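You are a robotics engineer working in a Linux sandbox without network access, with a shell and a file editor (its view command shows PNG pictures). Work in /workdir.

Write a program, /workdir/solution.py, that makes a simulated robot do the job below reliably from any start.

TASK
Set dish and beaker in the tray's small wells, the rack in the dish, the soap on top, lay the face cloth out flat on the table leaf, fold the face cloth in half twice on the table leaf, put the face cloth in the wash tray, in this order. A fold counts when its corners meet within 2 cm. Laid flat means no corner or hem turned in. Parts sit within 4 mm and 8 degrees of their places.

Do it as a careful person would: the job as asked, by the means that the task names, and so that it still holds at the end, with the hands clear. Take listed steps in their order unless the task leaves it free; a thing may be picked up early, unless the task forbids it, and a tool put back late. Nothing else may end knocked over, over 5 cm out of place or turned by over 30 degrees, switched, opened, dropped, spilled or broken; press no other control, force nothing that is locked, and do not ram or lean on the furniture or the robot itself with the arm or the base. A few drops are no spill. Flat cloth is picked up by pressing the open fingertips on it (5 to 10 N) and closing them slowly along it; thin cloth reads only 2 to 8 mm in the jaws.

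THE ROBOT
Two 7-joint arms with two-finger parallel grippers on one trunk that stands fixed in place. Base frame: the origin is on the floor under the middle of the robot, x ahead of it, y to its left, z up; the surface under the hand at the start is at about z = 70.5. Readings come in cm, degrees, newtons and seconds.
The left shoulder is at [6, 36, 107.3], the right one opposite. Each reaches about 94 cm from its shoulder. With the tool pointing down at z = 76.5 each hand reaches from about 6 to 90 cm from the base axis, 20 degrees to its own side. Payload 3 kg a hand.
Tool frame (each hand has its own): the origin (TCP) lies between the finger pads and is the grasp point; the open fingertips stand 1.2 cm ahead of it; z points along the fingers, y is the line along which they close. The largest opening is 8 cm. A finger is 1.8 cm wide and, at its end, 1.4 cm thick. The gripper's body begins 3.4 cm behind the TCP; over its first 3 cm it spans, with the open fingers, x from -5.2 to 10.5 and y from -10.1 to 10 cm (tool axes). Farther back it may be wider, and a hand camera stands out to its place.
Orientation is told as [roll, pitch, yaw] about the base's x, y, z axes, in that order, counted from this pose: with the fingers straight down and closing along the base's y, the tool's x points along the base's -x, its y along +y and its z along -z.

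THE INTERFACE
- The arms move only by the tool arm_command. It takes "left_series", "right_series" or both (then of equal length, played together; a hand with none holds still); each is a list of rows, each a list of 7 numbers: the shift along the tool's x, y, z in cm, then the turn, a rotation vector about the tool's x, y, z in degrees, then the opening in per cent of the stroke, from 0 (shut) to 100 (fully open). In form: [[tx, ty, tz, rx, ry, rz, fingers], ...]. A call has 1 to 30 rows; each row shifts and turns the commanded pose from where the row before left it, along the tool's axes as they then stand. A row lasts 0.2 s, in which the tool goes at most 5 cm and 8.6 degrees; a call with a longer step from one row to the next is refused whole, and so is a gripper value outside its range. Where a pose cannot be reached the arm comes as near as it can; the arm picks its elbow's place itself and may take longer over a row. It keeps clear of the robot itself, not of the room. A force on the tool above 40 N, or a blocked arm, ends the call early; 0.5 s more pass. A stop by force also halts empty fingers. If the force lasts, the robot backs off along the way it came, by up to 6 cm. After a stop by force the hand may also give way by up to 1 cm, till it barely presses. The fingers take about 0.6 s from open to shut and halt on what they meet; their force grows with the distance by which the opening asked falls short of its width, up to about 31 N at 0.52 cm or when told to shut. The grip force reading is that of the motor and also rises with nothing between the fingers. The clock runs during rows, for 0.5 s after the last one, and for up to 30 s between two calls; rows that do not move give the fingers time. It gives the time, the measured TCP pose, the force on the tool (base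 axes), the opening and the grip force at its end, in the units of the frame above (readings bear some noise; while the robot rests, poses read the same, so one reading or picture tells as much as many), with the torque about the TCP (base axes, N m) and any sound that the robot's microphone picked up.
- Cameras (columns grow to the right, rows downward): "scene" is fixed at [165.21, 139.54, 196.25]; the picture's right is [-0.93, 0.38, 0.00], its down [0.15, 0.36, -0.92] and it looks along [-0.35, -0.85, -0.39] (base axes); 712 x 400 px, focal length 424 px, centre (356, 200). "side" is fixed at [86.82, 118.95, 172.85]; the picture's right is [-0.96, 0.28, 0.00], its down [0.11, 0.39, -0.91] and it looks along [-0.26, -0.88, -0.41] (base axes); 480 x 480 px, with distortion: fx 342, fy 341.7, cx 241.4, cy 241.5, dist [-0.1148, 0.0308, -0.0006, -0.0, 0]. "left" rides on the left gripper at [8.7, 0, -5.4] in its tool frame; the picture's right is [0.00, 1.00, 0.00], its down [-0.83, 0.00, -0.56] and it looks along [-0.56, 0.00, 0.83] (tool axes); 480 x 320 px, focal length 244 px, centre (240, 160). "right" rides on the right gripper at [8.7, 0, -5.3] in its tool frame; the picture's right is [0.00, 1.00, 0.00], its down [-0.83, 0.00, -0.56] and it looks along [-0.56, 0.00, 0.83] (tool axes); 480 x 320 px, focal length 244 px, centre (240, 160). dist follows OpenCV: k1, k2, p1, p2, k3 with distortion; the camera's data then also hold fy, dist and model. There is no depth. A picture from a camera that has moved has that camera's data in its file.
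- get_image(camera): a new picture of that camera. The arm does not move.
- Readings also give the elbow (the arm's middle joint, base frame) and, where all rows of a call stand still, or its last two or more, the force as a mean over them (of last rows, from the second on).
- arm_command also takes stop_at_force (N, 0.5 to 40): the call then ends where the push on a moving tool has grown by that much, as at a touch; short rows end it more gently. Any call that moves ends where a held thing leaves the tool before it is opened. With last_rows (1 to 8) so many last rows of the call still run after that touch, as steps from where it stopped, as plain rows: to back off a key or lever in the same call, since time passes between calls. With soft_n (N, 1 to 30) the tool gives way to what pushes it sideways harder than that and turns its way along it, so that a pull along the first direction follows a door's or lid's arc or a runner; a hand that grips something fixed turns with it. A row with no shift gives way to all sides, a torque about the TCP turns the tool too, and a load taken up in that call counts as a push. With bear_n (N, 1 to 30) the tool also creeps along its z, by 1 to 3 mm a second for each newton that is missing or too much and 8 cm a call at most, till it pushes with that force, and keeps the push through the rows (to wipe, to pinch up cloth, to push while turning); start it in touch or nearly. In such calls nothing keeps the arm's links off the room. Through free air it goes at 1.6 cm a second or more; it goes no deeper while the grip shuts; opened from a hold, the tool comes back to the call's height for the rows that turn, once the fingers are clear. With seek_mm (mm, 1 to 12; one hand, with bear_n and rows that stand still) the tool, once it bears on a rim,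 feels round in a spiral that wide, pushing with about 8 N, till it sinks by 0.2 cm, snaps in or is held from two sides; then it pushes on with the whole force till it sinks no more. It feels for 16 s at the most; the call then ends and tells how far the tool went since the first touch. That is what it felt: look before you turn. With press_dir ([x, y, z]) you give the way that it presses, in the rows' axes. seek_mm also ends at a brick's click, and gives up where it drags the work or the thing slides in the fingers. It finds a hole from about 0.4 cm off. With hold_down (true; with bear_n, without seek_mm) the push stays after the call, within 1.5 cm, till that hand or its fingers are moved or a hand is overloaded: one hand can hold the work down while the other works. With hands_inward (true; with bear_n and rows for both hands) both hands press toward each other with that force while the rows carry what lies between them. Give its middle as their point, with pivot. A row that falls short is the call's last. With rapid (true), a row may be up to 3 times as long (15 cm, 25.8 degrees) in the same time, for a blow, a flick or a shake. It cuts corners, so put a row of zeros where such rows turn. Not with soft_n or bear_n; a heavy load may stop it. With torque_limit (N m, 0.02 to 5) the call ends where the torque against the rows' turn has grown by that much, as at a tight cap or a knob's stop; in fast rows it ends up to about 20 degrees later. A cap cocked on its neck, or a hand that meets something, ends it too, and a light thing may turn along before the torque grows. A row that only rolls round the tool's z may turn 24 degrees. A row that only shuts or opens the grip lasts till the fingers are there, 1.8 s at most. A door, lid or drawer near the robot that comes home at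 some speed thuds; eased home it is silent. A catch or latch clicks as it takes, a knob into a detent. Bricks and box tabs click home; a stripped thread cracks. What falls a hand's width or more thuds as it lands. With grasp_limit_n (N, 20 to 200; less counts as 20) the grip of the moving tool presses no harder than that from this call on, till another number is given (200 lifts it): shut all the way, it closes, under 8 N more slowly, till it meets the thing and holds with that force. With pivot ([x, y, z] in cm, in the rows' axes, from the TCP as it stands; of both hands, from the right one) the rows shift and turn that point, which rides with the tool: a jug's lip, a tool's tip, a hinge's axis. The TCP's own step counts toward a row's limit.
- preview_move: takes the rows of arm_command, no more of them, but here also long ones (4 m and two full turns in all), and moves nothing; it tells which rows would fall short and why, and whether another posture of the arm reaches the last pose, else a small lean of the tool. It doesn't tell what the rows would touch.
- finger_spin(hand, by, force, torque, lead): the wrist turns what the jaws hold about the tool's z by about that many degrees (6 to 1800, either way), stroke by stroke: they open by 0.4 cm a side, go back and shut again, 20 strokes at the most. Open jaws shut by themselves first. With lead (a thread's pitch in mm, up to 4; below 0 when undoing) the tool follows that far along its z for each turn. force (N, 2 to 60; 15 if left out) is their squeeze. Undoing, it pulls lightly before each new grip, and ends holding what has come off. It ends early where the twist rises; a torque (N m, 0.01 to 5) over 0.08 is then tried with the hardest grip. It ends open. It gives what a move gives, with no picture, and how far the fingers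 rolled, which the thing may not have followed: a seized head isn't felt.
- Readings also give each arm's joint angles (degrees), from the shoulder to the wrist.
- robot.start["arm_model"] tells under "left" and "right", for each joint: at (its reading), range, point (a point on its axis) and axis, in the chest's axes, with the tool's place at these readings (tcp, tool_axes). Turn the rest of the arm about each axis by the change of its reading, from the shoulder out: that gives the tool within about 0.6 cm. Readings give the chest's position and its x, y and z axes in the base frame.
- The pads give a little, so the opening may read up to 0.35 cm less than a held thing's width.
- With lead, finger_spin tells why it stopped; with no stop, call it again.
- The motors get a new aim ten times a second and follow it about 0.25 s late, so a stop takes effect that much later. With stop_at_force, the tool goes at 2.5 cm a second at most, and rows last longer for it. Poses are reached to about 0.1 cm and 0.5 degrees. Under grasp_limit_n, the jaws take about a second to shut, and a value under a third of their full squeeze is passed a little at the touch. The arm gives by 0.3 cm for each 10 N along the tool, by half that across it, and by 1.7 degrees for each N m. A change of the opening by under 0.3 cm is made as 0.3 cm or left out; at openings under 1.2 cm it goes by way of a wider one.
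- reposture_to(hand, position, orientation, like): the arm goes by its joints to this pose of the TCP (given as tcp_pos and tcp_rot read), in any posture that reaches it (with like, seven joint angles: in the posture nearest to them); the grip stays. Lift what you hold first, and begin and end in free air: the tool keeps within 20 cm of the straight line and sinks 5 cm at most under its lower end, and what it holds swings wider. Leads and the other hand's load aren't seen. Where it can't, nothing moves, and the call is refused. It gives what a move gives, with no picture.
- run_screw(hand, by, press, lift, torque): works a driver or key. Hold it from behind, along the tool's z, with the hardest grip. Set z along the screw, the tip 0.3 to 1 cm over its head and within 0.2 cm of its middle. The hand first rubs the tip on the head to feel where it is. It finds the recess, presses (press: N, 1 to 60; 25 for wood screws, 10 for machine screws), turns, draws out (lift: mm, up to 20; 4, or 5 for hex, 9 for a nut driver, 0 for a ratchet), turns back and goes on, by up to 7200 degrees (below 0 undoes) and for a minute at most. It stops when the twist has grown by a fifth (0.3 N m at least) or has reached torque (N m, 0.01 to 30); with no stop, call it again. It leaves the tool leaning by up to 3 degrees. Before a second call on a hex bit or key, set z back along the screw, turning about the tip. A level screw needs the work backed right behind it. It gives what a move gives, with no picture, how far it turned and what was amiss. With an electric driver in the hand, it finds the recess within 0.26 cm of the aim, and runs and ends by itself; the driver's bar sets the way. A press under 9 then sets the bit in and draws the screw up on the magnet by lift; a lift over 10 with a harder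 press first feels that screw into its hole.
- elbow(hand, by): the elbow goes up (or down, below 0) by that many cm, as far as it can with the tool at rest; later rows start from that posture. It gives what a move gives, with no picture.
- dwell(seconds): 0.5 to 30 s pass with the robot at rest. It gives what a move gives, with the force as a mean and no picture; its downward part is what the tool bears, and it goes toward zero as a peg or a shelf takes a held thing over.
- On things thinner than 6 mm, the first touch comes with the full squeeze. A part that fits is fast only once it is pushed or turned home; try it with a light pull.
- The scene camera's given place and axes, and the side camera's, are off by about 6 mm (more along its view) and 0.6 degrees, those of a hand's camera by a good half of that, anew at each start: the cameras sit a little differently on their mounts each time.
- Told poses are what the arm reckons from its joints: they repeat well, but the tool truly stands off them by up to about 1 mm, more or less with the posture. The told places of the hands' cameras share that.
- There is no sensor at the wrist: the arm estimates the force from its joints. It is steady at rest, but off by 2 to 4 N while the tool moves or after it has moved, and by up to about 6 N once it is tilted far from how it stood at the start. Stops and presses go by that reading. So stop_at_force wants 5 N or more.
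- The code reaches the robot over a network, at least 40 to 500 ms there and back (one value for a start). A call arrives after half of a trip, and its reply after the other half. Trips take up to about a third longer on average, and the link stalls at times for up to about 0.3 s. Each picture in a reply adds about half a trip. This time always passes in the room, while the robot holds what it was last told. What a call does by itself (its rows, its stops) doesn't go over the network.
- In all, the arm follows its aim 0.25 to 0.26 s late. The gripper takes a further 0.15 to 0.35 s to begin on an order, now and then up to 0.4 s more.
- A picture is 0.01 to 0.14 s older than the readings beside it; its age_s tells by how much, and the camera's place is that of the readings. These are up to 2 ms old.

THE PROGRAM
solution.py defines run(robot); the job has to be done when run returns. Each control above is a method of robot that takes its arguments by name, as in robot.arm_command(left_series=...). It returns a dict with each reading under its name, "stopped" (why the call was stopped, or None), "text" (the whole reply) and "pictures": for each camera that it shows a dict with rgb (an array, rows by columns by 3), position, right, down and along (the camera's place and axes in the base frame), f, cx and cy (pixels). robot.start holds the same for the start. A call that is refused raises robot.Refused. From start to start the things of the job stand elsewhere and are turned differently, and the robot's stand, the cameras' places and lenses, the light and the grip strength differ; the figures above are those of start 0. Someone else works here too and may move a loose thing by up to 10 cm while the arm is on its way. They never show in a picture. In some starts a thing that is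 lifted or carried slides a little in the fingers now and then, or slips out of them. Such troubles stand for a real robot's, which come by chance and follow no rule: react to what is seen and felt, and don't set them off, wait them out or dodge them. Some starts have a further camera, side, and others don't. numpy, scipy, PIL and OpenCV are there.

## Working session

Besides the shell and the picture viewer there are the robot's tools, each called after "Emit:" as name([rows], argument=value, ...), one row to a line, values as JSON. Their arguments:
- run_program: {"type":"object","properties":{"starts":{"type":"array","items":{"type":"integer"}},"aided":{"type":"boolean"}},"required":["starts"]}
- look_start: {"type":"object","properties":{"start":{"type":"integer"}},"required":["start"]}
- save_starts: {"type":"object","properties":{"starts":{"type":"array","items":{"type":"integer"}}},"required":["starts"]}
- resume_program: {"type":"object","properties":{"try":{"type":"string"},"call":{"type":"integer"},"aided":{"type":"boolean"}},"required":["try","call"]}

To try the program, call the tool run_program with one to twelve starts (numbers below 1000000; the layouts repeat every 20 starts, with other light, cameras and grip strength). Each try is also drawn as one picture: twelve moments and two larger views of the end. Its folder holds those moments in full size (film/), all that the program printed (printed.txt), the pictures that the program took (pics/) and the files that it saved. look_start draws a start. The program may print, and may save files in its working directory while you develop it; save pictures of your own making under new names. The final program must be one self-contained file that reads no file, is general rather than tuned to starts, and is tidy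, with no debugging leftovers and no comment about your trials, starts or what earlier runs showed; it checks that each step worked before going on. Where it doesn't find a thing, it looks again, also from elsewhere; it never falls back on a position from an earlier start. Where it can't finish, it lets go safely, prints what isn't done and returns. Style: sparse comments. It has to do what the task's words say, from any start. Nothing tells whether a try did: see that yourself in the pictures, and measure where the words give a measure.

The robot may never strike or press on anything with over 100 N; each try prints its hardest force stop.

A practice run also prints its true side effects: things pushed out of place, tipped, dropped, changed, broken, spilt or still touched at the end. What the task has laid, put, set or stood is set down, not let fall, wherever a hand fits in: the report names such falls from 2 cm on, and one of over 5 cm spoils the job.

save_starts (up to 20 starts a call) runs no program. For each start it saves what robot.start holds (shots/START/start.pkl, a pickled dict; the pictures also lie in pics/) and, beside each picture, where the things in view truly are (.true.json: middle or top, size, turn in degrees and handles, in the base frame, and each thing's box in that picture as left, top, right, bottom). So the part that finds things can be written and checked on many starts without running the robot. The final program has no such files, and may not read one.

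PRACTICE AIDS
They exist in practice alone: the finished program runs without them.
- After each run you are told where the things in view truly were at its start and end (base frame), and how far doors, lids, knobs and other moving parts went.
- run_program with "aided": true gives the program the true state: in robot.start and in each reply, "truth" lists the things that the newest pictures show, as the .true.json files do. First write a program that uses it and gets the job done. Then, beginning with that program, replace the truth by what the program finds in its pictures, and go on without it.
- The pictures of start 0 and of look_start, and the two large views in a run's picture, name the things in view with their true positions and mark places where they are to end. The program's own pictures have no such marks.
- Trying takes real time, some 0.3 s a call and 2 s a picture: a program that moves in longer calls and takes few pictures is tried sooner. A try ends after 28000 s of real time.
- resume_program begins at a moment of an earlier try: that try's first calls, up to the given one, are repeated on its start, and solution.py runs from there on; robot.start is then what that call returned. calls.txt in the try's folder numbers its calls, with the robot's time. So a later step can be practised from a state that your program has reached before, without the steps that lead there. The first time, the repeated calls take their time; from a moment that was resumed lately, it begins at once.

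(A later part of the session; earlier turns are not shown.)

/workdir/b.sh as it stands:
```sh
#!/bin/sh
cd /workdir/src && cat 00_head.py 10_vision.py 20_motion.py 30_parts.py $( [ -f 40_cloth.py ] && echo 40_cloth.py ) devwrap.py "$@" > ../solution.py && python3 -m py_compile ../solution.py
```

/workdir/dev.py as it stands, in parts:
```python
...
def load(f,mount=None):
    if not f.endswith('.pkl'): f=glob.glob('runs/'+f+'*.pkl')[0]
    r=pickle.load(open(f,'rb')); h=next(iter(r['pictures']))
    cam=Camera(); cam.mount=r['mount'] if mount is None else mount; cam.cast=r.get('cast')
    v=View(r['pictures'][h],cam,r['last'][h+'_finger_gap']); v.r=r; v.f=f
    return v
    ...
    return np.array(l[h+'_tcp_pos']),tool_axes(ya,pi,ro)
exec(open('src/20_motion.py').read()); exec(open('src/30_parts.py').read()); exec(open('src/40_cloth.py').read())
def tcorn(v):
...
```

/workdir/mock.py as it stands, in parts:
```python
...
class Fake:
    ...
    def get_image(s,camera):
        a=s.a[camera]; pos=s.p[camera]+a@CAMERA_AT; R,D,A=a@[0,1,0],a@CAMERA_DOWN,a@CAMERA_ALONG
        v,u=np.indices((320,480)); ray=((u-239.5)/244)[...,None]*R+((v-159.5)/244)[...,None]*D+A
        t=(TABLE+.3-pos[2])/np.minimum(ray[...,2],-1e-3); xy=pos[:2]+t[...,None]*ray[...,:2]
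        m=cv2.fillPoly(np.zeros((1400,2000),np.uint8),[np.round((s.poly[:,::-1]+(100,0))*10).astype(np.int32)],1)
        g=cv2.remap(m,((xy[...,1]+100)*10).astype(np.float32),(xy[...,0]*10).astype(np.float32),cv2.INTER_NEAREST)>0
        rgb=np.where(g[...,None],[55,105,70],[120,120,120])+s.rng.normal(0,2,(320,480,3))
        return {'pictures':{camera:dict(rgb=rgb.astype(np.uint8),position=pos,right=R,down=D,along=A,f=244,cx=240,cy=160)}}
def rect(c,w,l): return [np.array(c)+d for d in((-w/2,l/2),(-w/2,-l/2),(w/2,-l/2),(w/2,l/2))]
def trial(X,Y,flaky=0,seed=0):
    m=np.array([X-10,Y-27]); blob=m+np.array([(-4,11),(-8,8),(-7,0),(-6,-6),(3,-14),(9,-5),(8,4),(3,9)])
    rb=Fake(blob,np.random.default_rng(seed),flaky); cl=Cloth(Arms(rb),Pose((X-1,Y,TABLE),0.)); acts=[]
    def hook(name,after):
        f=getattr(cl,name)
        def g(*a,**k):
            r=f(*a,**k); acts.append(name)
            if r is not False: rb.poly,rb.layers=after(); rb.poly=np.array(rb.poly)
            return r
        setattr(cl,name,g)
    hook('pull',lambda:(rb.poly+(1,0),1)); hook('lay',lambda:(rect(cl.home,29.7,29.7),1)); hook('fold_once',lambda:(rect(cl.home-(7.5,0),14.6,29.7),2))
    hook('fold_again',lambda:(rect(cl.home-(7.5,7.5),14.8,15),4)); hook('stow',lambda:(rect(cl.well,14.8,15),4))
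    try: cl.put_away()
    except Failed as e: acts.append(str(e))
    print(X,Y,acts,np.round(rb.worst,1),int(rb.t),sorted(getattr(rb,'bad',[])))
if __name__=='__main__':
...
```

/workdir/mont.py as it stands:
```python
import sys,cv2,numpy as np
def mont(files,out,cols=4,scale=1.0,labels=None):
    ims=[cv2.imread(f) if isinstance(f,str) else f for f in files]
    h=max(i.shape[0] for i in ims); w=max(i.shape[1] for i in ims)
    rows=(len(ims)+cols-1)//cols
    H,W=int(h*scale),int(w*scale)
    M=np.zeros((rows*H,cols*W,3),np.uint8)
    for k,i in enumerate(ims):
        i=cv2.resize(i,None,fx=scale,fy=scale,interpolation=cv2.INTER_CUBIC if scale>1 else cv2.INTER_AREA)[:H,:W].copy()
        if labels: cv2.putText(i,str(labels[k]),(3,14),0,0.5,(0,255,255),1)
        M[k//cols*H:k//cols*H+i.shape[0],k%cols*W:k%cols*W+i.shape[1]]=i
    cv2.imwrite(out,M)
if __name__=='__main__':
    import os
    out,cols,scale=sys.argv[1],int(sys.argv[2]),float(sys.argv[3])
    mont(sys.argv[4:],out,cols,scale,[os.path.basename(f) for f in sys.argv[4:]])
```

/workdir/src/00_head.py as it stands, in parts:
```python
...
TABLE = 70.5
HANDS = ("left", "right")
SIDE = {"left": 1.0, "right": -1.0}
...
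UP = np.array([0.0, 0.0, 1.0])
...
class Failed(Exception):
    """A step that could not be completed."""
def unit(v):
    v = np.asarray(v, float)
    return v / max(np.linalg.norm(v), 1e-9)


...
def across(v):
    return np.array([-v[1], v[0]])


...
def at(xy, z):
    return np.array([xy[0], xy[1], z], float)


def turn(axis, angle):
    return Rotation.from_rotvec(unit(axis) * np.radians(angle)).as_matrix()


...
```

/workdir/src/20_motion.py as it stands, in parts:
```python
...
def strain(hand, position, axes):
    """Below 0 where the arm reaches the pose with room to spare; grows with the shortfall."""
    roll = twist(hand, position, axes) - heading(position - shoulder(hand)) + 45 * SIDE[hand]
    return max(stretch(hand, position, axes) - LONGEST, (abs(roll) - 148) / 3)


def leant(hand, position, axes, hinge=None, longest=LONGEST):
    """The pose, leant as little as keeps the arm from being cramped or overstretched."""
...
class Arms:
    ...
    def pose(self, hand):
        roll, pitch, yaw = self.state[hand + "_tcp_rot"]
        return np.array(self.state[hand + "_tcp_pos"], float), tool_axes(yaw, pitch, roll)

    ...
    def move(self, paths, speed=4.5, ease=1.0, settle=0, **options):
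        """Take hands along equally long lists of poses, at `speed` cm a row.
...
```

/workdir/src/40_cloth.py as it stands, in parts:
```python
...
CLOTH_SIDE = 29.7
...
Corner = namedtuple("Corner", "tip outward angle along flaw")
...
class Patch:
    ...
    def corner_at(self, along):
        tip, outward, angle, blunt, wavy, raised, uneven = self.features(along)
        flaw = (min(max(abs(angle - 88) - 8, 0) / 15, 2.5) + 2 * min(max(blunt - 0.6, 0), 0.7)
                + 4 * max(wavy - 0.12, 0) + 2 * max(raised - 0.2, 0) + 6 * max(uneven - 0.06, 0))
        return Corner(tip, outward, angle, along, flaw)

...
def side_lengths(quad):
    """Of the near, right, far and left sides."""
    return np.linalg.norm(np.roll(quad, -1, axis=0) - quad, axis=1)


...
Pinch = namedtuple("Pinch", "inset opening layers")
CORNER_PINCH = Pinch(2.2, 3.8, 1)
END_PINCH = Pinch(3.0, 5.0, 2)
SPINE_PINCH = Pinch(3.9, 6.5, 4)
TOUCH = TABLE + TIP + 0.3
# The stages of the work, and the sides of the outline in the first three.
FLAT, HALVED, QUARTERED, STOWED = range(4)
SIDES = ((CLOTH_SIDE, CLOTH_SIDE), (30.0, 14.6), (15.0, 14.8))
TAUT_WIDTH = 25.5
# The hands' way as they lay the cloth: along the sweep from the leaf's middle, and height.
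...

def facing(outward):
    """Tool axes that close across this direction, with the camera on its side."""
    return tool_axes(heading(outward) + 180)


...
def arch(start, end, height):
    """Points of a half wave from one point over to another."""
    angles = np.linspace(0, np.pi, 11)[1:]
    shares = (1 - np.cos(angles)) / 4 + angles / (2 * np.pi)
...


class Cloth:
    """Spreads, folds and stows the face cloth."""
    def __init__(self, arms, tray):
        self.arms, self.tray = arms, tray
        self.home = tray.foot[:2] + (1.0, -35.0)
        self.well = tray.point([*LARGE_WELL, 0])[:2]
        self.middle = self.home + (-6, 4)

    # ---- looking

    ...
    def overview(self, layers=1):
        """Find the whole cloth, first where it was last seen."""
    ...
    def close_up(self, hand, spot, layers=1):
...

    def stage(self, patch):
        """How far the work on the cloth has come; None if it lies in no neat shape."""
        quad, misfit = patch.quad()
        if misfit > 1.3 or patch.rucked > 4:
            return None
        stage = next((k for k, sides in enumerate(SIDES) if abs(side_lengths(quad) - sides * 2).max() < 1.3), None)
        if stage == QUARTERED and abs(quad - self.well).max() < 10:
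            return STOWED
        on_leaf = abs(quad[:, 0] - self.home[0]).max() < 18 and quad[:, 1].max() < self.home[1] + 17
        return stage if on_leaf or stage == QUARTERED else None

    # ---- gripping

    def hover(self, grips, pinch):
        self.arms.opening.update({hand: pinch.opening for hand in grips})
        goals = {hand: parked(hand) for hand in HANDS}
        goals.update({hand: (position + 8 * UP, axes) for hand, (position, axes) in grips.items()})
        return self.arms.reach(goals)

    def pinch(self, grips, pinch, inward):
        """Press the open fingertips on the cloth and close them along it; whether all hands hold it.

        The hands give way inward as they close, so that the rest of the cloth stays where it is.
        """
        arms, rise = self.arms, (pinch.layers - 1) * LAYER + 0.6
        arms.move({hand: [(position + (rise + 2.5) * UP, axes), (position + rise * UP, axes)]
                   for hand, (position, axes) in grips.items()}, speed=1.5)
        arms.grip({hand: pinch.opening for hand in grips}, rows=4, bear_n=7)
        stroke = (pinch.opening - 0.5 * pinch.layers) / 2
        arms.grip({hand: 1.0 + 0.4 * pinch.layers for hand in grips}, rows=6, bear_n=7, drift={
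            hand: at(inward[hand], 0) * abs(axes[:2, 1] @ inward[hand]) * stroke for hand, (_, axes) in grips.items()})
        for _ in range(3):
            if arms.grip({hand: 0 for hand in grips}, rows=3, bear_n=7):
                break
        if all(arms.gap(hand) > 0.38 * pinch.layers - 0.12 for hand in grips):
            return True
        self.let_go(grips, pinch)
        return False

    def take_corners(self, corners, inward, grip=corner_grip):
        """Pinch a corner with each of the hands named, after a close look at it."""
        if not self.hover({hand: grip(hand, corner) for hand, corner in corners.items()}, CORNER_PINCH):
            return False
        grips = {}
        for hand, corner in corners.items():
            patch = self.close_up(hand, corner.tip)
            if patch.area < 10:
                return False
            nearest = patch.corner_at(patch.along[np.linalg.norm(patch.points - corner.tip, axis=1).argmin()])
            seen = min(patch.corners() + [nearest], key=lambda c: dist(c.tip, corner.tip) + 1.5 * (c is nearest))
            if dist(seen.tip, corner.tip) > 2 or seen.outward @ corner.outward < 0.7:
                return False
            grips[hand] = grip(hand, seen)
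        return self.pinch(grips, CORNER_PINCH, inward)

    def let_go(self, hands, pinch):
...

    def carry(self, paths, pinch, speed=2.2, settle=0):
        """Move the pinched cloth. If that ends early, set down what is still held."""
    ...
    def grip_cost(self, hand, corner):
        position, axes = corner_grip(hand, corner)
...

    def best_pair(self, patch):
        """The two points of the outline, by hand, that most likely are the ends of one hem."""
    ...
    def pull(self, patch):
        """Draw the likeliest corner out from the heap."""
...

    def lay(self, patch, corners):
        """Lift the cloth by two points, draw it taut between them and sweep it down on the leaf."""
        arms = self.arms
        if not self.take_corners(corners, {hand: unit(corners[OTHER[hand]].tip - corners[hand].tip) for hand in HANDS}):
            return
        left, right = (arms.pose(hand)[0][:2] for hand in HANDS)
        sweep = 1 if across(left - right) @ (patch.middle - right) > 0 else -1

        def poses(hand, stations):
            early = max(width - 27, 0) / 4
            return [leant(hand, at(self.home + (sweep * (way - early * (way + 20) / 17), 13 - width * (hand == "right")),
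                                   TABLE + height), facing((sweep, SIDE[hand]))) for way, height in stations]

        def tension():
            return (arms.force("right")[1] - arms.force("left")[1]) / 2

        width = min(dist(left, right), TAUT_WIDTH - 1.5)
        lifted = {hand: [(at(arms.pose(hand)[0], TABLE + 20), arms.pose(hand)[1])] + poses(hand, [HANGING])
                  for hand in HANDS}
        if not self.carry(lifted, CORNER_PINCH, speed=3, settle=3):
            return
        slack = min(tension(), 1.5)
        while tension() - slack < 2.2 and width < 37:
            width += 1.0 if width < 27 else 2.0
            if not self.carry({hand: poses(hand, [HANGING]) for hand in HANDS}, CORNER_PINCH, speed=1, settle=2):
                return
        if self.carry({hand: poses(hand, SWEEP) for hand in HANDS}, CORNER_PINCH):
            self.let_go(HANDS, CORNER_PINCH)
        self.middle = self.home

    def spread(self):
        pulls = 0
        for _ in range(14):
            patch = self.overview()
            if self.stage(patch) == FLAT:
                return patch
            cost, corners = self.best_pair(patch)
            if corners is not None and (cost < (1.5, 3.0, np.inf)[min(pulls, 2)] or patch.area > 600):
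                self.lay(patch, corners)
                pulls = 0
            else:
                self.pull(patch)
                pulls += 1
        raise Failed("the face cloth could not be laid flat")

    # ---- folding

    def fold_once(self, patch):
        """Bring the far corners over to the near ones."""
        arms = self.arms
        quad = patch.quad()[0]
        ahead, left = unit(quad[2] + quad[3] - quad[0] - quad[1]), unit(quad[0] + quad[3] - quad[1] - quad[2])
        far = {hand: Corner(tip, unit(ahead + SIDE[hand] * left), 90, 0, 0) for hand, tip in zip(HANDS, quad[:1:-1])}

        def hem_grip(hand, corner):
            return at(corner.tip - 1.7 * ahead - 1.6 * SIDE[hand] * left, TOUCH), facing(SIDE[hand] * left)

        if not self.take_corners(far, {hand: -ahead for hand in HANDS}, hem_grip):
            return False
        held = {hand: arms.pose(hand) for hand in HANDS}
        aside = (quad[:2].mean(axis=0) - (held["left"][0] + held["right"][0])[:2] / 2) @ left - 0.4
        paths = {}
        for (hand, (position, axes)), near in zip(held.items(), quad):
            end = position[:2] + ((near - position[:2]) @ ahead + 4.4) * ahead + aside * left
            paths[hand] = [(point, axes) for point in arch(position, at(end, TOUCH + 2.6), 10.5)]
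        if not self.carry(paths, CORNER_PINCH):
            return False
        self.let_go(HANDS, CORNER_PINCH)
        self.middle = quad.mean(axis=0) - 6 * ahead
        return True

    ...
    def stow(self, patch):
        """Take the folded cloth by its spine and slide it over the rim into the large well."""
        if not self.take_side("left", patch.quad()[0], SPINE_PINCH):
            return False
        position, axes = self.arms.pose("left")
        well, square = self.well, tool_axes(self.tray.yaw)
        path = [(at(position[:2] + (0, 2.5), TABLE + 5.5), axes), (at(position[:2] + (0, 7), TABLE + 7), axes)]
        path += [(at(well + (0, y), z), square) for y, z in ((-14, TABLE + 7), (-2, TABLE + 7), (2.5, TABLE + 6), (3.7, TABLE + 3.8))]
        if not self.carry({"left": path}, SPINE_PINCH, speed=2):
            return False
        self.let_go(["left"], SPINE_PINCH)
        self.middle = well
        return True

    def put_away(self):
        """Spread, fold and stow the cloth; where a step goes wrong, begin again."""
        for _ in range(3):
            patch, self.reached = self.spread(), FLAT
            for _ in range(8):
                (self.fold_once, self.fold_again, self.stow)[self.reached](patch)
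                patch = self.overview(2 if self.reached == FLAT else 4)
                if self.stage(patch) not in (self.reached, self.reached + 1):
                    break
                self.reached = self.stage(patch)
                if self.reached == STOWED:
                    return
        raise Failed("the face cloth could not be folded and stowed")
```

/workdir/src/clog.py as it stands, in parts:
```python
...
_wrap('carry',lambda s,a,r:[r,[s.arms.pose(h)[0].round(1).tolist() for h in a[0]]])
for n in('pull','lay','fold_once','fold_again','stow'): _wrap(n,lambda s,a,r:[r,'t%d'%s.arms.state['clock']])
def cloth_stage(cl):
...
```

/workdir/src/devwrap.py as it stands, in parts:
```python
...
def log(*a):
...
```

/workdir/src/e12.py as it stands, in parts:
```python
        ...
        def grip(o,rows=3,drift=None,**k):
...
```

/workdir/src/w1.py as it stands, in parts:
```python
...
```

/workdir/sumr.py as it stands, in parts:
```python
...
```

```bash
cd /workdir && python3 sumr.py 027 | cut -c1-200; python3 - <<'EOF'
import glob,re,pickle,ast
import numpy as np,cv2
from mont import mont
ims=[];lab=[]
for d in sorted(glob.glob('/workdir/runs/027*')):
    for l in open(d+'/log.txt'):
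        if l.startswith('## overview') and int(l.split()[4])>800:
            n=int(l.split()[2][1:]); r=pickle.load(open(glob.glob(d+'/L%03d*'%n)[0],'rb')); p=next(iter(r['pictures'].values()))
            t=ast.literal_eval(l.split('TRUE')[1].strip()); im=p['rgb'][...,::-1]; im=np.clip(im*(110/max(40,np.percentile(im,70))),0,255).astype(np.uint8)
            if 'stage None' in l or len(ims)<3: ims.append(im[30:290,100:400]); lab.append('%s n%d %d z%.1f %s'%(d[-2:],n,t[1]*100,max(c[2] for c in t[0]),re.search(r'stage (\w+)',l).group(1)))
mont(ims[:10],'v/a.png',5,1.0,lab)
EOF
```

```text
027_start20 n30:N/26 c6.3 PULL | n33:N/46 c4.5 PULL | n36:N/38 c3.0 LAY | n40:N/79 c0.0 LAY | n44:0/98 FOLD_O | n50:1/51[0.5] FOLD_A | n55:2/26[1.3] STOW | n58:3/26[1.2]
027_start21 n29:N/39 c2.7 PULL | n32:N/51 c2.8 LAY | n36:N/94 c0.1 DROP LAY | n40:N/33 c4.2 PULL | n43:N/33 c3.3 PULL | n46:N/33 c3.2 LAY | n50:N/49 c3.0 PULL | n53:N/58 c3.7 PULL | n56:N/72 c2.2 LAY 
027_start22 n27:N/34 c2.4 PULL | n30:N/49 c0.5 LAY | n34:N/97 c0.0 LAY | n38:0/98 FOLD_O | n44:1/51[1.1] FOLD_A | n49:2/27[2.4] STOW | n52:3/26[2.5]
027_start23 n27:N/26 c7.8 PULL | n30:N/44 c3.1 PULL | n33:N/60 c0.0 LAY | n37:N/98 c0.0 LAY | n41:0/97 FOLD_O | n47:1/51[0.4] FOLD_A | n52:2/27[1.7] STOW | n55:3/26[2.1]
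027_start24 n27:N/27 c6.4 PULL | n30:N/37 c4.1 PULL | n33:N/46 c2.3 LAY | n37:0/98 FOLD_O | n43:1/51[1.4] FOLD_A | n48:N/26 n50:N/26 cinf PULL | n53:N/27 cinf PULL | n56:N/26 cinf PULL | n59:2/27[3.9]
027_start25 n32:N/35 c3.7 PULL | n35:N/53 c2.7 LAY | n39:0/98 FOLD_O | n45:1/51[0.6] FOLD_A | n50:2/26[1.1] STOW | n53:3/25[1.1]
027_start28 n29:N/25 c6.3 PULL | n32:N/40 c3.2 PULL | n37:N/59 c1.3 MISS LAY | n41:N/63 c0.8 LAY | n45:N/97 c0.0 LAY | n49:0/98 FOLD_O | n55:1/52[0.8] FOLD_A | n60:2/27[1.3] STOW | n63:3/26[1.2]
027_start30 n25:N/32 c3.5 PULL | n28:N/50 c0.6 LAY | n32:N/93 c0.0 LAY | n36:0/97 FOLD_O | n42:1/51[0.5] FOLD_A | n47:2/27[1.7] STOW | n50:3/26[1.6]
027_start33 n27:N/35 c2.9 PULL | n30:N/46 c5.1 PULL | n33:N/59 c1.1 LAY | n37:N/98 c0.0 LAY | n41:0/98 FOLD_O | n47:1/50[0.7] FOLD_A | n52:N/26 n54:N/26 cinf PULL | n57:2/27[4.0] c5.1 PULL | n60:N/28 
027_start39 n29:N/37 c1.9 PULL | n32:N/67 c1.2 LAY | n36:0/97 FOLD_O | n42:1/52[1.1] FOLD_A | n47:2/27[1.1] STOW | n50:3/26[1.1]
```

View /workdir/v/a.png

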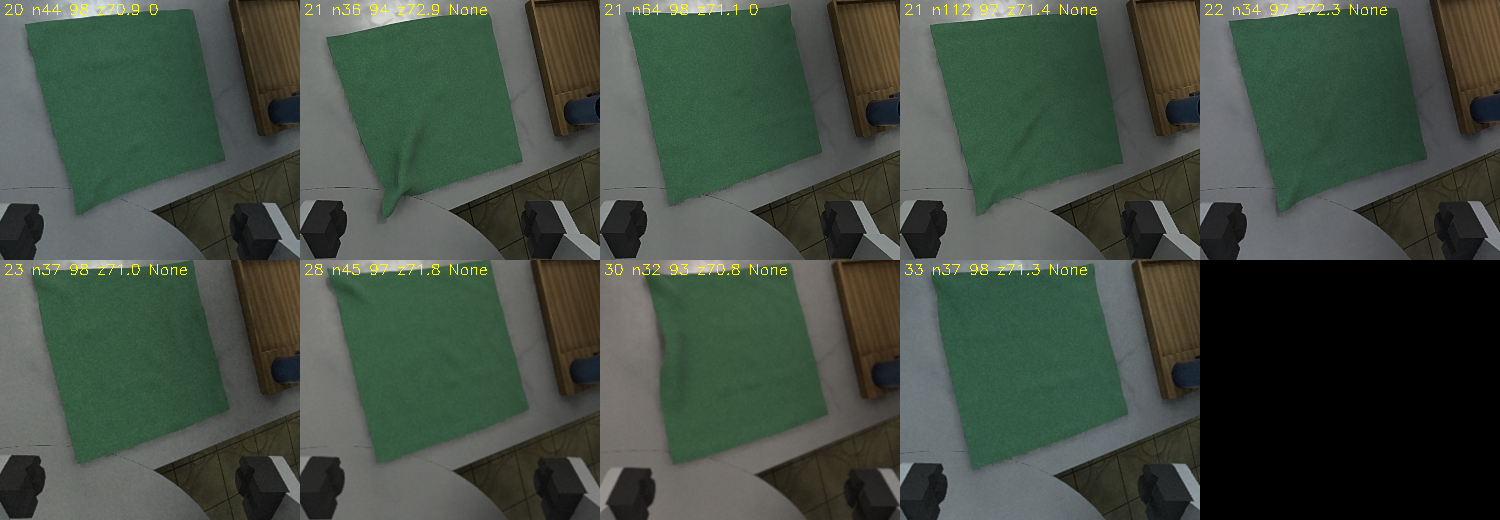

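```bash
cd /workdir && python3 - <<'EOF'
s=open('src/40_cloth.py').read()
def rep(a,b,n=1):
    global s
    assert s.count(a)==n,(s.count(a),a)
    s=s.replace(a,b)
rep('''END_PINCH = Pinch(3.0, 5.0, 2)
''','''TOP_PINCH = Pinch(2.0, 3.3, 1)
END_PINCH = Pinch(2.4, 4.1, 2)
''')
rep('''# The stages of the work, and the sides of the outline in the first three.
FLAT, HALVED, QUARTERED, STOWED = range(4)
SIDES = ((CLOTH_SIDE, CLOTH_SIDE), (30.0, 14.6), (15.0, 14.8))
''','''# The stages of the work, and the width and depth of the outline at each.
FLAT, HALVED, QUARTERED, STOWED = range(4)
OUTLINES = {FLAT: (29.4, 29.4), HALVED: (30.0, 14.9), QUARTERED: (15.3, 15.0), STOWED: (14.6, 15.2)}
''')
a=s.index('        if misfit > 1.3 or patch.rucked > 4:'); b=s.index('    # ---- gripping')
s=s[:a]+'''        if misfit > 1.3 or patch.rucked > 2.5:
            return None
        on_leaf = abs(quad[:, 0] - self.home[0]).max() < 18 and quad[:, 1].max() < self.home[1] + 17
        in_well = abs(quad - self.well).max() < 10
        for stage in [STOWED] if in_well else [FLAT, HALVED, QUARTERED] if on_leaf else [QUARTERED]:
            sides = OUTLINES[stage]
            if abs(side_lengths(quad) - sides * 2).max() < 1.6 and abs(patch.area / np.prod(sides) - 1) < 0.04:
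                return stage
        return None

'''+s[b:]
rep('''        arms.move({hand: [(position + (rise + 2.5) * UP, axes), (position + rise * UP, axes)]
                   for hand, (position, axes) in grips.items()}, speed=1.5)
        arms.grip({hand: pinch.opening for hand in grips}, rows=4, bear_n=7)
''','''        arms.move({hand: [(position + (rise + 2.5) * UP, axes)] for hand, (position, axes) in grips.items()}, speed=2)
        down = arms.move({hand: [(position + rise * UP, axes)] for hand, (position, axes) in grips.items()},
                         speed=0.5, ease=0, stop_at_force=12)
        arms.grip({hand: pinch.opening for hand in grips}, rows=4 if down else 14, bear_n=7)
''')
rep('''    def take_corners(self, corners, inward, grip=corner_grip):
        """Pinch a corner with each of the hands named, after a close look at it."""
        if not self.hover({hand: grip(hand, corner) for hand, corner in corners.items()}, CORNER_PINCH):
''','''    def take_corners(self, corners, inward, pinch=CORNER_PINCH, grip=corner_grip):
        """Pinch a corner with each of the hands named, after a close look at it."""
        if not self.hover({hand: grip(hand, corner) for hand, corner in corners.items()}, pinch):
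''')
rep("return self.pinch(grips, CORNER_PINCH, inward)","return self.pinch(grips, pinch, inward)")
rep('''    def lay(self, patch, corners):''','''    def shake_out(self, patch, turn_taken):
        """Let the cloth hang from the top layer of a corner, then trail it down along the leaf."""
        corners = patch.corners() or [patch.corner_at(0)]
        choices = [min(((hand, corner) for hand in HANDS), key=lambda choice:
                       self.grip_cost(*choice) + 2 * (choice[0] == "left")) for corner in corners]
        choices.sort(key=lambda choice: self.grip_cost(*choice))
        hand, corner = choices[turn_taken % min(len(choices), 3)]
        if not self.take_corners({hand: corner}, {hand: -corner.outward}, TOP_PINCH):
            return
        (position, axes), trailing = self.arms.pose(hand), facing((0, SIDE[hand]))
        lane = [self.home + (-2, -8 + SIDE[hand] * y) for y in range(-18, 21)]
        lane = [spot for spot in lane if strain(hand, at(spot, TABLE + 35), trailing) < 0] or lane[-1:]
        path = [(at(position, TABLE + 22), axes)]
        path += [leant(hand, at(lane[0] + share * (lane[-1] - lane[0]), TABLE + height), trailing)
                 for share, height in ((0, 36), (0.2, 30), (0.6, 17), (1, 2.5))]
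        if self.carry({hand: path}, CORNER_PINCH):
            self.let_go([hand], CORNER_PINCH)
        self.middle = (lane[0] + lane[-1]) / 2

    def lay(self, patch, corners):''')
a=s.index('    def spread(self):'); b=s.index('    # ---- folding')
s=s[:a]+'''    def spread(self):
        pulls, areas = 0, []
        for _ in range(24):
            patch = self.overview()
            if self.stage(patch) == FLAT:
                return patch
            areas.append(patch.area)
            cost, corners = self.best_pair(patch)
            stuck = len(areas) > 3 and max(areas[-3:]) < min(areas[-4] + 40, 600)
            if stuck or (patch.area < 480 and patch.quad()[1] < 1.6) or (pulls > 1 and corners is None):
                self.shake_out(patch, self.shakes)
                self.shakes, pulls, areas = self.shakes + 1, 0, []
            elif corners is not None and (cost < (1.5, 3.0, np.inf)[min(pulls, 2)] or patch.area > 600):
                self.lay(patch, corners)
                pulls = 0
            else:
                self.pull(patch)
                pulls += 1
        raise Failed("the face cloth could not be laid flat")

'''+s[b:]
rep('''        self.middle = self.home + (-6, 4)
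''','''        self.middle = self.home + (-6, 4)
        self.shakes = 0
''')
a=s.index('    def fold_once(self, patch):'); b=s.index('        position, axes = self.arms.pose("left")\n        well, square')
s=s[:a]+'''    def fold_once(self, patch, extra):
        """Bring the far corners over to the near ones."""
        quad = patch.quad()[0]
        way = (quad[0] + quad[1] - quad[2] - quad[3]) / 2
        ahead, left = -unit(way), unit(quad[0] + quad[3] - quad[1] - quad[2])
        far = {hand: Corner(tip, unit(ahead + SIDE[hand] * left), 90, 0, 0) for hand, tip in zip(HANDS, quad[:1:-1])}

        def hem_grip(hand, corner):
            return at(corner.tip - (1.7 + extra / 2) * ahead - 1.6 * SIDE[hand] * left, TOUCH), facing(SIDE[hand] * left)

        if not self.take_corners(far, {hand: -ahead for hand in HANDS}, widened(CORNER_PINCH, extra), hem_grip):
            return False
        # The top layer is set a little to the right: on the inside of the second fold, it gains that back.
        way += (7.1 + 2 * extra) * ahead - 0.6 * left
        paths = {}
        for hand in HANDS:
            position, axes = self.arms.pose(hand)
            paths[hand] = [(point, axes) for point in arch(position, at(position[:2] + way, TOUCH + 2.6), 10.5)]
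        if not self.carry(paths, CORNER_PINCH):
            return False
        self.let_go(HANDS, CORNER_PINCH)
        self.middle = quad.mean(axis=0) - 6 * ahead
        return True

    def take_side(self, hand, quad, pinch, share=0.5):
        """Pinch the left side, so far along from its near end, after a close look at it."""
        spot, outward = quad[0] + share * (quad[3] - quad[0]), across(unit(quad[3] + quad[2] - quad[0] - quad[1]))
        axes = facing(across(outward))
        if not self.hover({hand: (at(spot - pinch.inset * outward, TOUCH + 2), axes)}, pinch):
            return False
        offsets = self.close_up(hand, spot, pinch.layers).points - spot
        beyond = (offsets @ outward)[(abs(offsets @ across(outward)) < 2.5) & (abs(offsets @ outward) < 3)]
        if len(beyond) < 8 or abs(np.median(beyond)) > 1.5:
            return False
        return self.pinch({hand: (at(spot + (np.median(beyond) - pinch.inset) * outward, TOUCH), axes)}, pinch,
                          {hand: -outward})

    def fold_again(self, patch, extra):
        """Bring the left end over to the right one, held near its loose corners."""
        quad, share = patch.quad()[0], 0.27
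        if not self.take_side("right", quad, widened(END_PINCH, extra), share):
            return False
        position, axes = self.arms.pose("right")
        way = (1 - share) * (quad[1] - quad[0]) + share * (quad[2] - quad[3])
        left = -unit(way)
        end = at(position[:2] + way + (8.1 + 1.5 * extra) * left, TOUCH + 4.4)
        # The hand rolls over with the flap, which would else stay curled back behind the fingers.
        path = [(point, turn(at(across(left), 0), -45 * min((k + 1) / 8, 1)) @ axes)
                for k, point in enumerate(arch(position, end, 9))]
        if not self.carry({"right": path}, END_PINCH):
            return False
        self.let_go(["right"], END_PINCH)
        self.middle = quad.mean(axis=0) - 6 * left
        return True

    def stow(self, patch, extra):
        """Take the folded cloth by its spine and slide it over the rim into the large well."""
        if not self.take_side("left", patch.quad()[0], widened(SPINE_PINCH, extra)):
            return False
'''+s[b:]
a=s.index('    def put_away(self):')
s=s[:a]+'''    def put_away(self):
        """Spread, fold and stow the cloth; where a step goes wrong, begin again."""
        for _ in range(5):
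            patch, self.reached, misses = self.spread(), FLAT, 0
            while misses < 4:
                (self.fold_once, self.fold_again, self.stow)[self.reached](patch, 0.3 * misses)
                patch = self.overview(2 if self.reached == FLAT else 4)
                stage = self.stage(patch)
                if stage not in (self.reached, self.reached + 1):
                    break
                self.reached, misses = stage, misses + 1 if stage == self.reached else 0
                if stage == STOWED:
                    return
        raise Failed("the face cloth could not be folded and stowed")
'''
rep('''def facing(outward):''','''def widened(pinch, extra):
    return Pinch(pinch.inset + extra / 2, pinch.opening + extra, pinch.layers)


def facing(outward):''')
open('src/40_cloth.py','w').write(s)
c=open('src/clog.py').read()
c=c.replace("for n in('pull',","for n in('shake_out','pull',")
open('src/clog.py','w').write(c)
m=open('mock.py').read()
m=m.replace("rect(cl.home,29.7,29.7)","rect(cl.home,29.4,29.4)").replace("14.6,29.7","14.9,29.9").replace("rect(cl.home-(7.5,7.5),14.8,15)","rect(cl.home-(7.5,7.5),15,15.2)").replace("rect(cl.well,14.8,15)","rect(cl.well,15.1,14.6)")
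m=m.replace("hook('pull',","hook('shake_out',lambda:(cl.home+blob-m-(2,6),1)); hook('pull',")
m=m.replace("def trial(X,Y,flaky=0,seed=0):","def trial(X,Y,flaky=0,seed=0,folded=None):").replace("    def hook(name,after):","    if folded is not None: rb.poly=np.array(rect(cl.home+folded,15,15))\n    def hook(name,after):")
m+="    for X,Y in((45.5,16.5),(45.5,36.5),(65.5,31.5)):\n        for f in((-7.5,-7.5),(-4,28)): trial(X,Y,folded=f)\n"
open('mock.py','w').write(m)
EOF
cat dev.py | head -20; ./b.sh clog.py w1.py && time python3 mock.py
```

```text
import pickle,glob,json,time,numpy as np,cv2
exec(open('src/00_head.py').read()); exec(open('src/10_vision.py').read())
from mont import mont
def load(f,mount=None):
    if not f.endswith('.pkl'): f=glob.glob('runs/'+f+'*.pkl')[0]
    r=pickle.load(open(f,'rb')); h=next(iter(r['pictures']))
    cam=Camera(); cam.mount=r['mount'] if mount is None else mount; cam.cast=r.get('cast')
    v=View(r['pictures'][h],cam,r['last'][h+'_finger_gap']); v.r=r; v.f=f
    return v
NAMES={TRAY:'wash tray',DISH:'soap dish',RACK:'soap rack',SOAP:'bar of soap',BEAKER:'beaker'}
def truth(s):
    out={}
    for f in glob.glob(f'shots/{s%20}/pics/*.true.json'):
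        for t in json.load(open(f))['things']:
            for sh,n in NAMES.items():
                if t['name']==n and 'centre' in t: out[sh]=Pose(at(t['centre'],70.5),t['yaw']+(90. if sh is TRAY else 0.))
    return out
def show(v,poses,k=2):
    im=cv2.resize(np.clip(v.image[...,::-1]*130,0,255).astype(np.uint8),None,fx=k,fy=k,interpolation=cv2.INTER_CUBIC)
    for sh,p in poses.items():
45.5 16.5 ['pull', 'lay', 'fold_once', 'fold_again', 'stow', 'shake_out', 'pull', 'pull', 'lay', 'fold_once', 'fold_again', 'shake_out', 'pull', 'pull', 'lay', 'fold_once', 'fold_again', 'stow', 'shake_out', 'pull', 'pull', 'lay', 'fold_once', 'fold_again', 'stow', 'shake_out', 'pull', 'pull', 'lay', 'fold_once', 'fold_again', 'stow', 'the face cloth could not be folded and stowed'] [23.3 68.5] 803 []
45.5 36.5 ['pull', 'lay', 'fold_once', 'fold_again', 'stow', 'shake_out', 'pull', 'lay', 'fold_once', 'fold_again', 'stow', 'shake_out', 'pull', 'lay', 'fold_once', 'fold_again', 'shake_out', 'pull', 'lay', 'fold_once', 'fold_again', 'stow', 'shake_out', 'pull', 'lay', 'fold_once', 'fold_again', 'the face cloth could not be folded and stowed'] [23.4 70. ] 707 []
60.5 36.5 ['pull', 'lay', 'fold_once', 'fold_again', 'stow', 'shake_out', 'pull', 'lay', 'fold_once', 'fold_again', 'stow', 'shake_out', 'pull', 'lay', 'fold_once', 'fold_again', 'shake_out', 'pull', 'lay', 'fold_once', 'fold_again', 'stow', 'shake_out', 'pull', 'lay', 'fold_once', 'fold_again', 'the face cloth could not be folded and stowed'] [31.7 69.8] 715 []
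65.5 31.5 ['pull', 'lay', 'fold_once', 'fold_again', 'shake_out', 'pull', 'pull', 'lay', 'fold_once', 'fold_again', 'shake_out', 'pull', 'lay', 'fold_once', 'fold_again', 'stow', 'shake_out', 'pull', 'lay', 'fold_once', 'fold_again', 'stow', 'shake_out', 'pull', 'lay', 'fold_once', 'fold_again', 'stow', 'the face cloth could not be folded and stowed'] [31.7 71.1] 734 [('travel', 'reach', 'left', 70), ('travel', 'reach', 'left', 71)]
60.5 21.5 ['pull', 'lay', 'fold_once', 'fold_again', 'stow', 'shake_out', 'pull', 'pull', 'lay', 'fold_once', 'fold_again', 'stow', 'shake_out', 'pull', 'pull', 'lay', 'fold_once', 'fold_again', 'shake_out', 'pull', 'pull', 'lay', 'fold_once', 'fold_again', 'shake_out', 'pull', 'pull', 'lay', 'fold_once', 'fold_again', 'the face cloth could not be folded and stowed'] [31.7 74.1] 771 [('travel', 'reach', 'left', 70), ('travel', 'reach', 'left', 71), ('travel', 'reach', 'right', 70), ('travel', 'reach', 'right', 71), ('travel', 'reach', 'right', 72), ('travel', 'reach', 'right', 73), ('travel', 'reach', 'right', 74)]
55.5 26.5 ['pull', 'lay', 'fold_once', 'fold_again', 'stow', 'shake_out', 'pull', 'lay', 'fold_once', 'fold_again', 'shake_out', 'pull', 'lay', 'fold_once', 'fold_again', 'stow', 'shake_out', 'pull', 'pull', 'lay', 'fold_once', 'fold_again', 'shake_out', 'pull', 'lay', 'fold_once', 'fold_again', 'the face cloth could not be folded and stowed'] [28.9 73.3] 737 [('travel', 'reach', 'right', 70), ('travel', 'reach', 'right', 71), ('travel', 'reach', 'right', 72), ('travel', 'reach', 'right', 73)]
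55.5 26.5 ['pull', 'lay', 'fold_once', 'fold_again', 'stow', 'shake_out', 'pull', 'lay', 'fold_once', 'fold_again', 'shake_out', 'pull', 'lay', 'fold_once', 'fold_again', 'shake_out', 'pull', 'lay', 'fold_once', 'fold_again', 'shake_out', 'pull', 'lay', 'fold_once', 'fold_again', 'stow', 'the face cloth could not be folded and stowed'] [26.4 73.3] 703 [('travel', 'reach', 'right', 70), ('travel', 'reach', 'right', 71), ('travel', 'reach', 'right', 72), ('travel', 'reach', 'right', 73)]
45.5 16.5 ['shake_out', 'pull', 'pull', 'lay', 'fold_once', 'fold_again', 'shake_out', 'pull', 'pull', 'lay', 'fold_once', 'fold_again', 'shake_out', 'pull', 'pull', 'lay', 'fold_once', 'fold_again', 'shake_out', 'pull', 'pull', 'lay', 'fold_once', 'fold_again', 'shake_out', 'pull', 'pull', 'lay', 'fold_once', 'fold_again', 'the face cloth could not be folded and stowed'] [23.3 68.6] 763 []
45.5 16.5 ['shake_out', 'pull', 'pull', 'lay', 'fold_once', 'fold_again', 'stow', 'shake_out', 'pull', 'pull', 'lay', 'fold_once', 'fold_again', 'stow', 'shake_out', 'pull', 'pull', 'lay', 'fold_once', 'fold_again', 'shake_out', 'pull', 'pull', 'lay', 'fold_once', 'fold_again', 'stow', 'shake_out', 'pull', 'pull', 'lay', 'fold_once', 'fold_again', 'stow', 'the face cloth could not be folded and stowed'] [23.3 68.6] 851 []
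45.5 36.5 ['shake_out', 'pull', 'lay', 'fold_once', 'fold_again', 'shake_out', 'pull', 'lay', 'fold_once', 'fold_again', 'shake_out', 'pull', 'lay', 'fold_once', 'fold_again', 'stow', 'shake_out', 'pull', 'lay', 'fold_once', 'fold_again', 'stow', 'shake_out', 'pull', 'lay', 'fold_once', 'fold_again', 'the face cloth could not be folded and stowed'] [25.1 70. ] 714 []
45.5 36.5 ['shake_out', 'pull', 'lay', 'fold_once', 'fold_again', 'shake_out', 'pull', 'lay', 'fold_once', 'fold_again', 'shake_out', 'pull', 'lay', 'fold_once', 'fold_again', 'shake_out', 'pull', 'lay', 'fold_once', 'fold_again', 'shake_out', 'pull', 'lay', 'fold_once', 'fold_again', 'the face cloth could not be folded and stowed'] [25.1 61.2] 670 []
65.5 31.5 ['shake_out', 'pull', 'lay', 'fold_once', 'fold_again', 'stow', 'shake_out', 'pull', 'lay', 'fold_once', 'fold_again', 'stow', 'shake_out', 'pull', 'lay', 'fold_once', 'fold_again', 'shake_out', 'pull', 'lay', 'fold_once', 'fold_again', 'shake_out', 'pull', 'lay', 'fold_once', 'fold_again', 'stow', 'the face cloth could not be folded and stowed'] [31.7 71.1] 743 [('travel', 'reach', 'left', 70), ('travel', 'reach', 'left', 71)]
65.5 31.5 ['shake_out', 'pull', 'lay', 'fold_once', 'fold_again', 'shake_out', 'pull', 'lay', 'fold_once', 'fold_again', 'stow', 'shake_out', 'pull', 'lay', 'fold_once', 'fold_again', 'stow', 'shake_out', 'pull', 'lay', 'fold_once', 'fold_again', 'stow', 'shake_out', 'pull', 'lay', 'fold_once', 'fold_again', 'stow', 'the face cloth could not be folded and stowed'] [31.7 71.1] 765 [('travel', 'reach', 'left', 70), ('travel', 'reach', 'left', 71)]
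real	2m12.844s
user	2m26.406s
sys	0m10.798s
```

```bash
cd /workdir && python3 - <<'EOF'
m=open('mock.py').read()
m=m.replace("t=(TABLE+.3-pos[2])","t=(TABLE+.3+(s.layers-1)*.2-pos[2])").replace("rect(cl.home-(7.5,7.5),15,15.2)","rect(cl.home-(7.5,7.5),15.2,15.4)").replace("rect(cl.well,15.1,14.6)","rect(cl.well,15.3,14.8)")
m=m.replace("print(X,Y,acts,","print(X,Y,' '.join(a[:6] for a in acts),").replace("sorted(getattr(rb,'bad',[]))","sorted({b[:3] for b in getattr(rb,'bad',[])})")
open('mock.py','w').write(m)
EOF
time python3 mock.py
```

```text
45.5 16.5 pull lay fold_o fold_a stow [23.3 65.7] 128 []
45.5 36.5 pull lay fold_o fold_a stow [23.4 64. ] 128 []
60.5 36.5 pull lay fold_o fold_a stow [31.7 69.8] 129 []
65.5 31.5 pull lay fold_o fold_a stow [31.7 71.1] 129 [('travel', 'reach', 'left')]
60.5 21.5 pull lay fold_o fold_a stow [31.7 70.3] 129 []
55.5 26.5 pull lay fold_o fold_a stow [30.4 69. ] 135 []
55.5 26.5 pull lay fold_o fold_a stow [26.4 69. ] 140 []
45.5 16.5 shake_ pull pull lay fold_o fold_a stow [23.3 66.3] 175 []
45.5 16.5 shake_ pull pull lay fold_o fold_a stow [23.3 66.3] 176 []
45.5 36.5 shake_ pull lay fold_o fold_a stow [25. 64.] 156 []
45.5 36.5 shake_ pull lay fold_o fold_a stow [25. 64.] 157 []
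65.5 31.5 shake_ pull lay fold_o fold_a stow [31.7 71.1] 157 [('travel', 'reach', 'left')]
65.5 31.5 shake_ pull lay fold_o fold_a stow [31.7 71.1] 158 [('travel', 'reach', 'left')]
real	0m26.403s
user	0m28.839s
sys	0m2.064s
```

```bash
cd /workdir && cat > src/w2.py <<'EOF'
import os
_N=int(os.path.basename(os.getcwd()).split('start')[1]); _SPOIL=[{0:QUARTERED,1:HALVED,2:QUARTERED,3:STOWED}[_N%4]]
_stage=Cloth.stage
def stage(self,patch):
    r=_stage(self,patch)
    if _SPOIL and r==_SPOIL[0] and sys._getframe(1).f_code.co_name=='put_away': _SPOIL.pop(); log('## spoil x'); return None
    return r
Cloth.stage=stage
EOF
./b.sh clog.py w2.py w1.py
```

```text
(no output)
```

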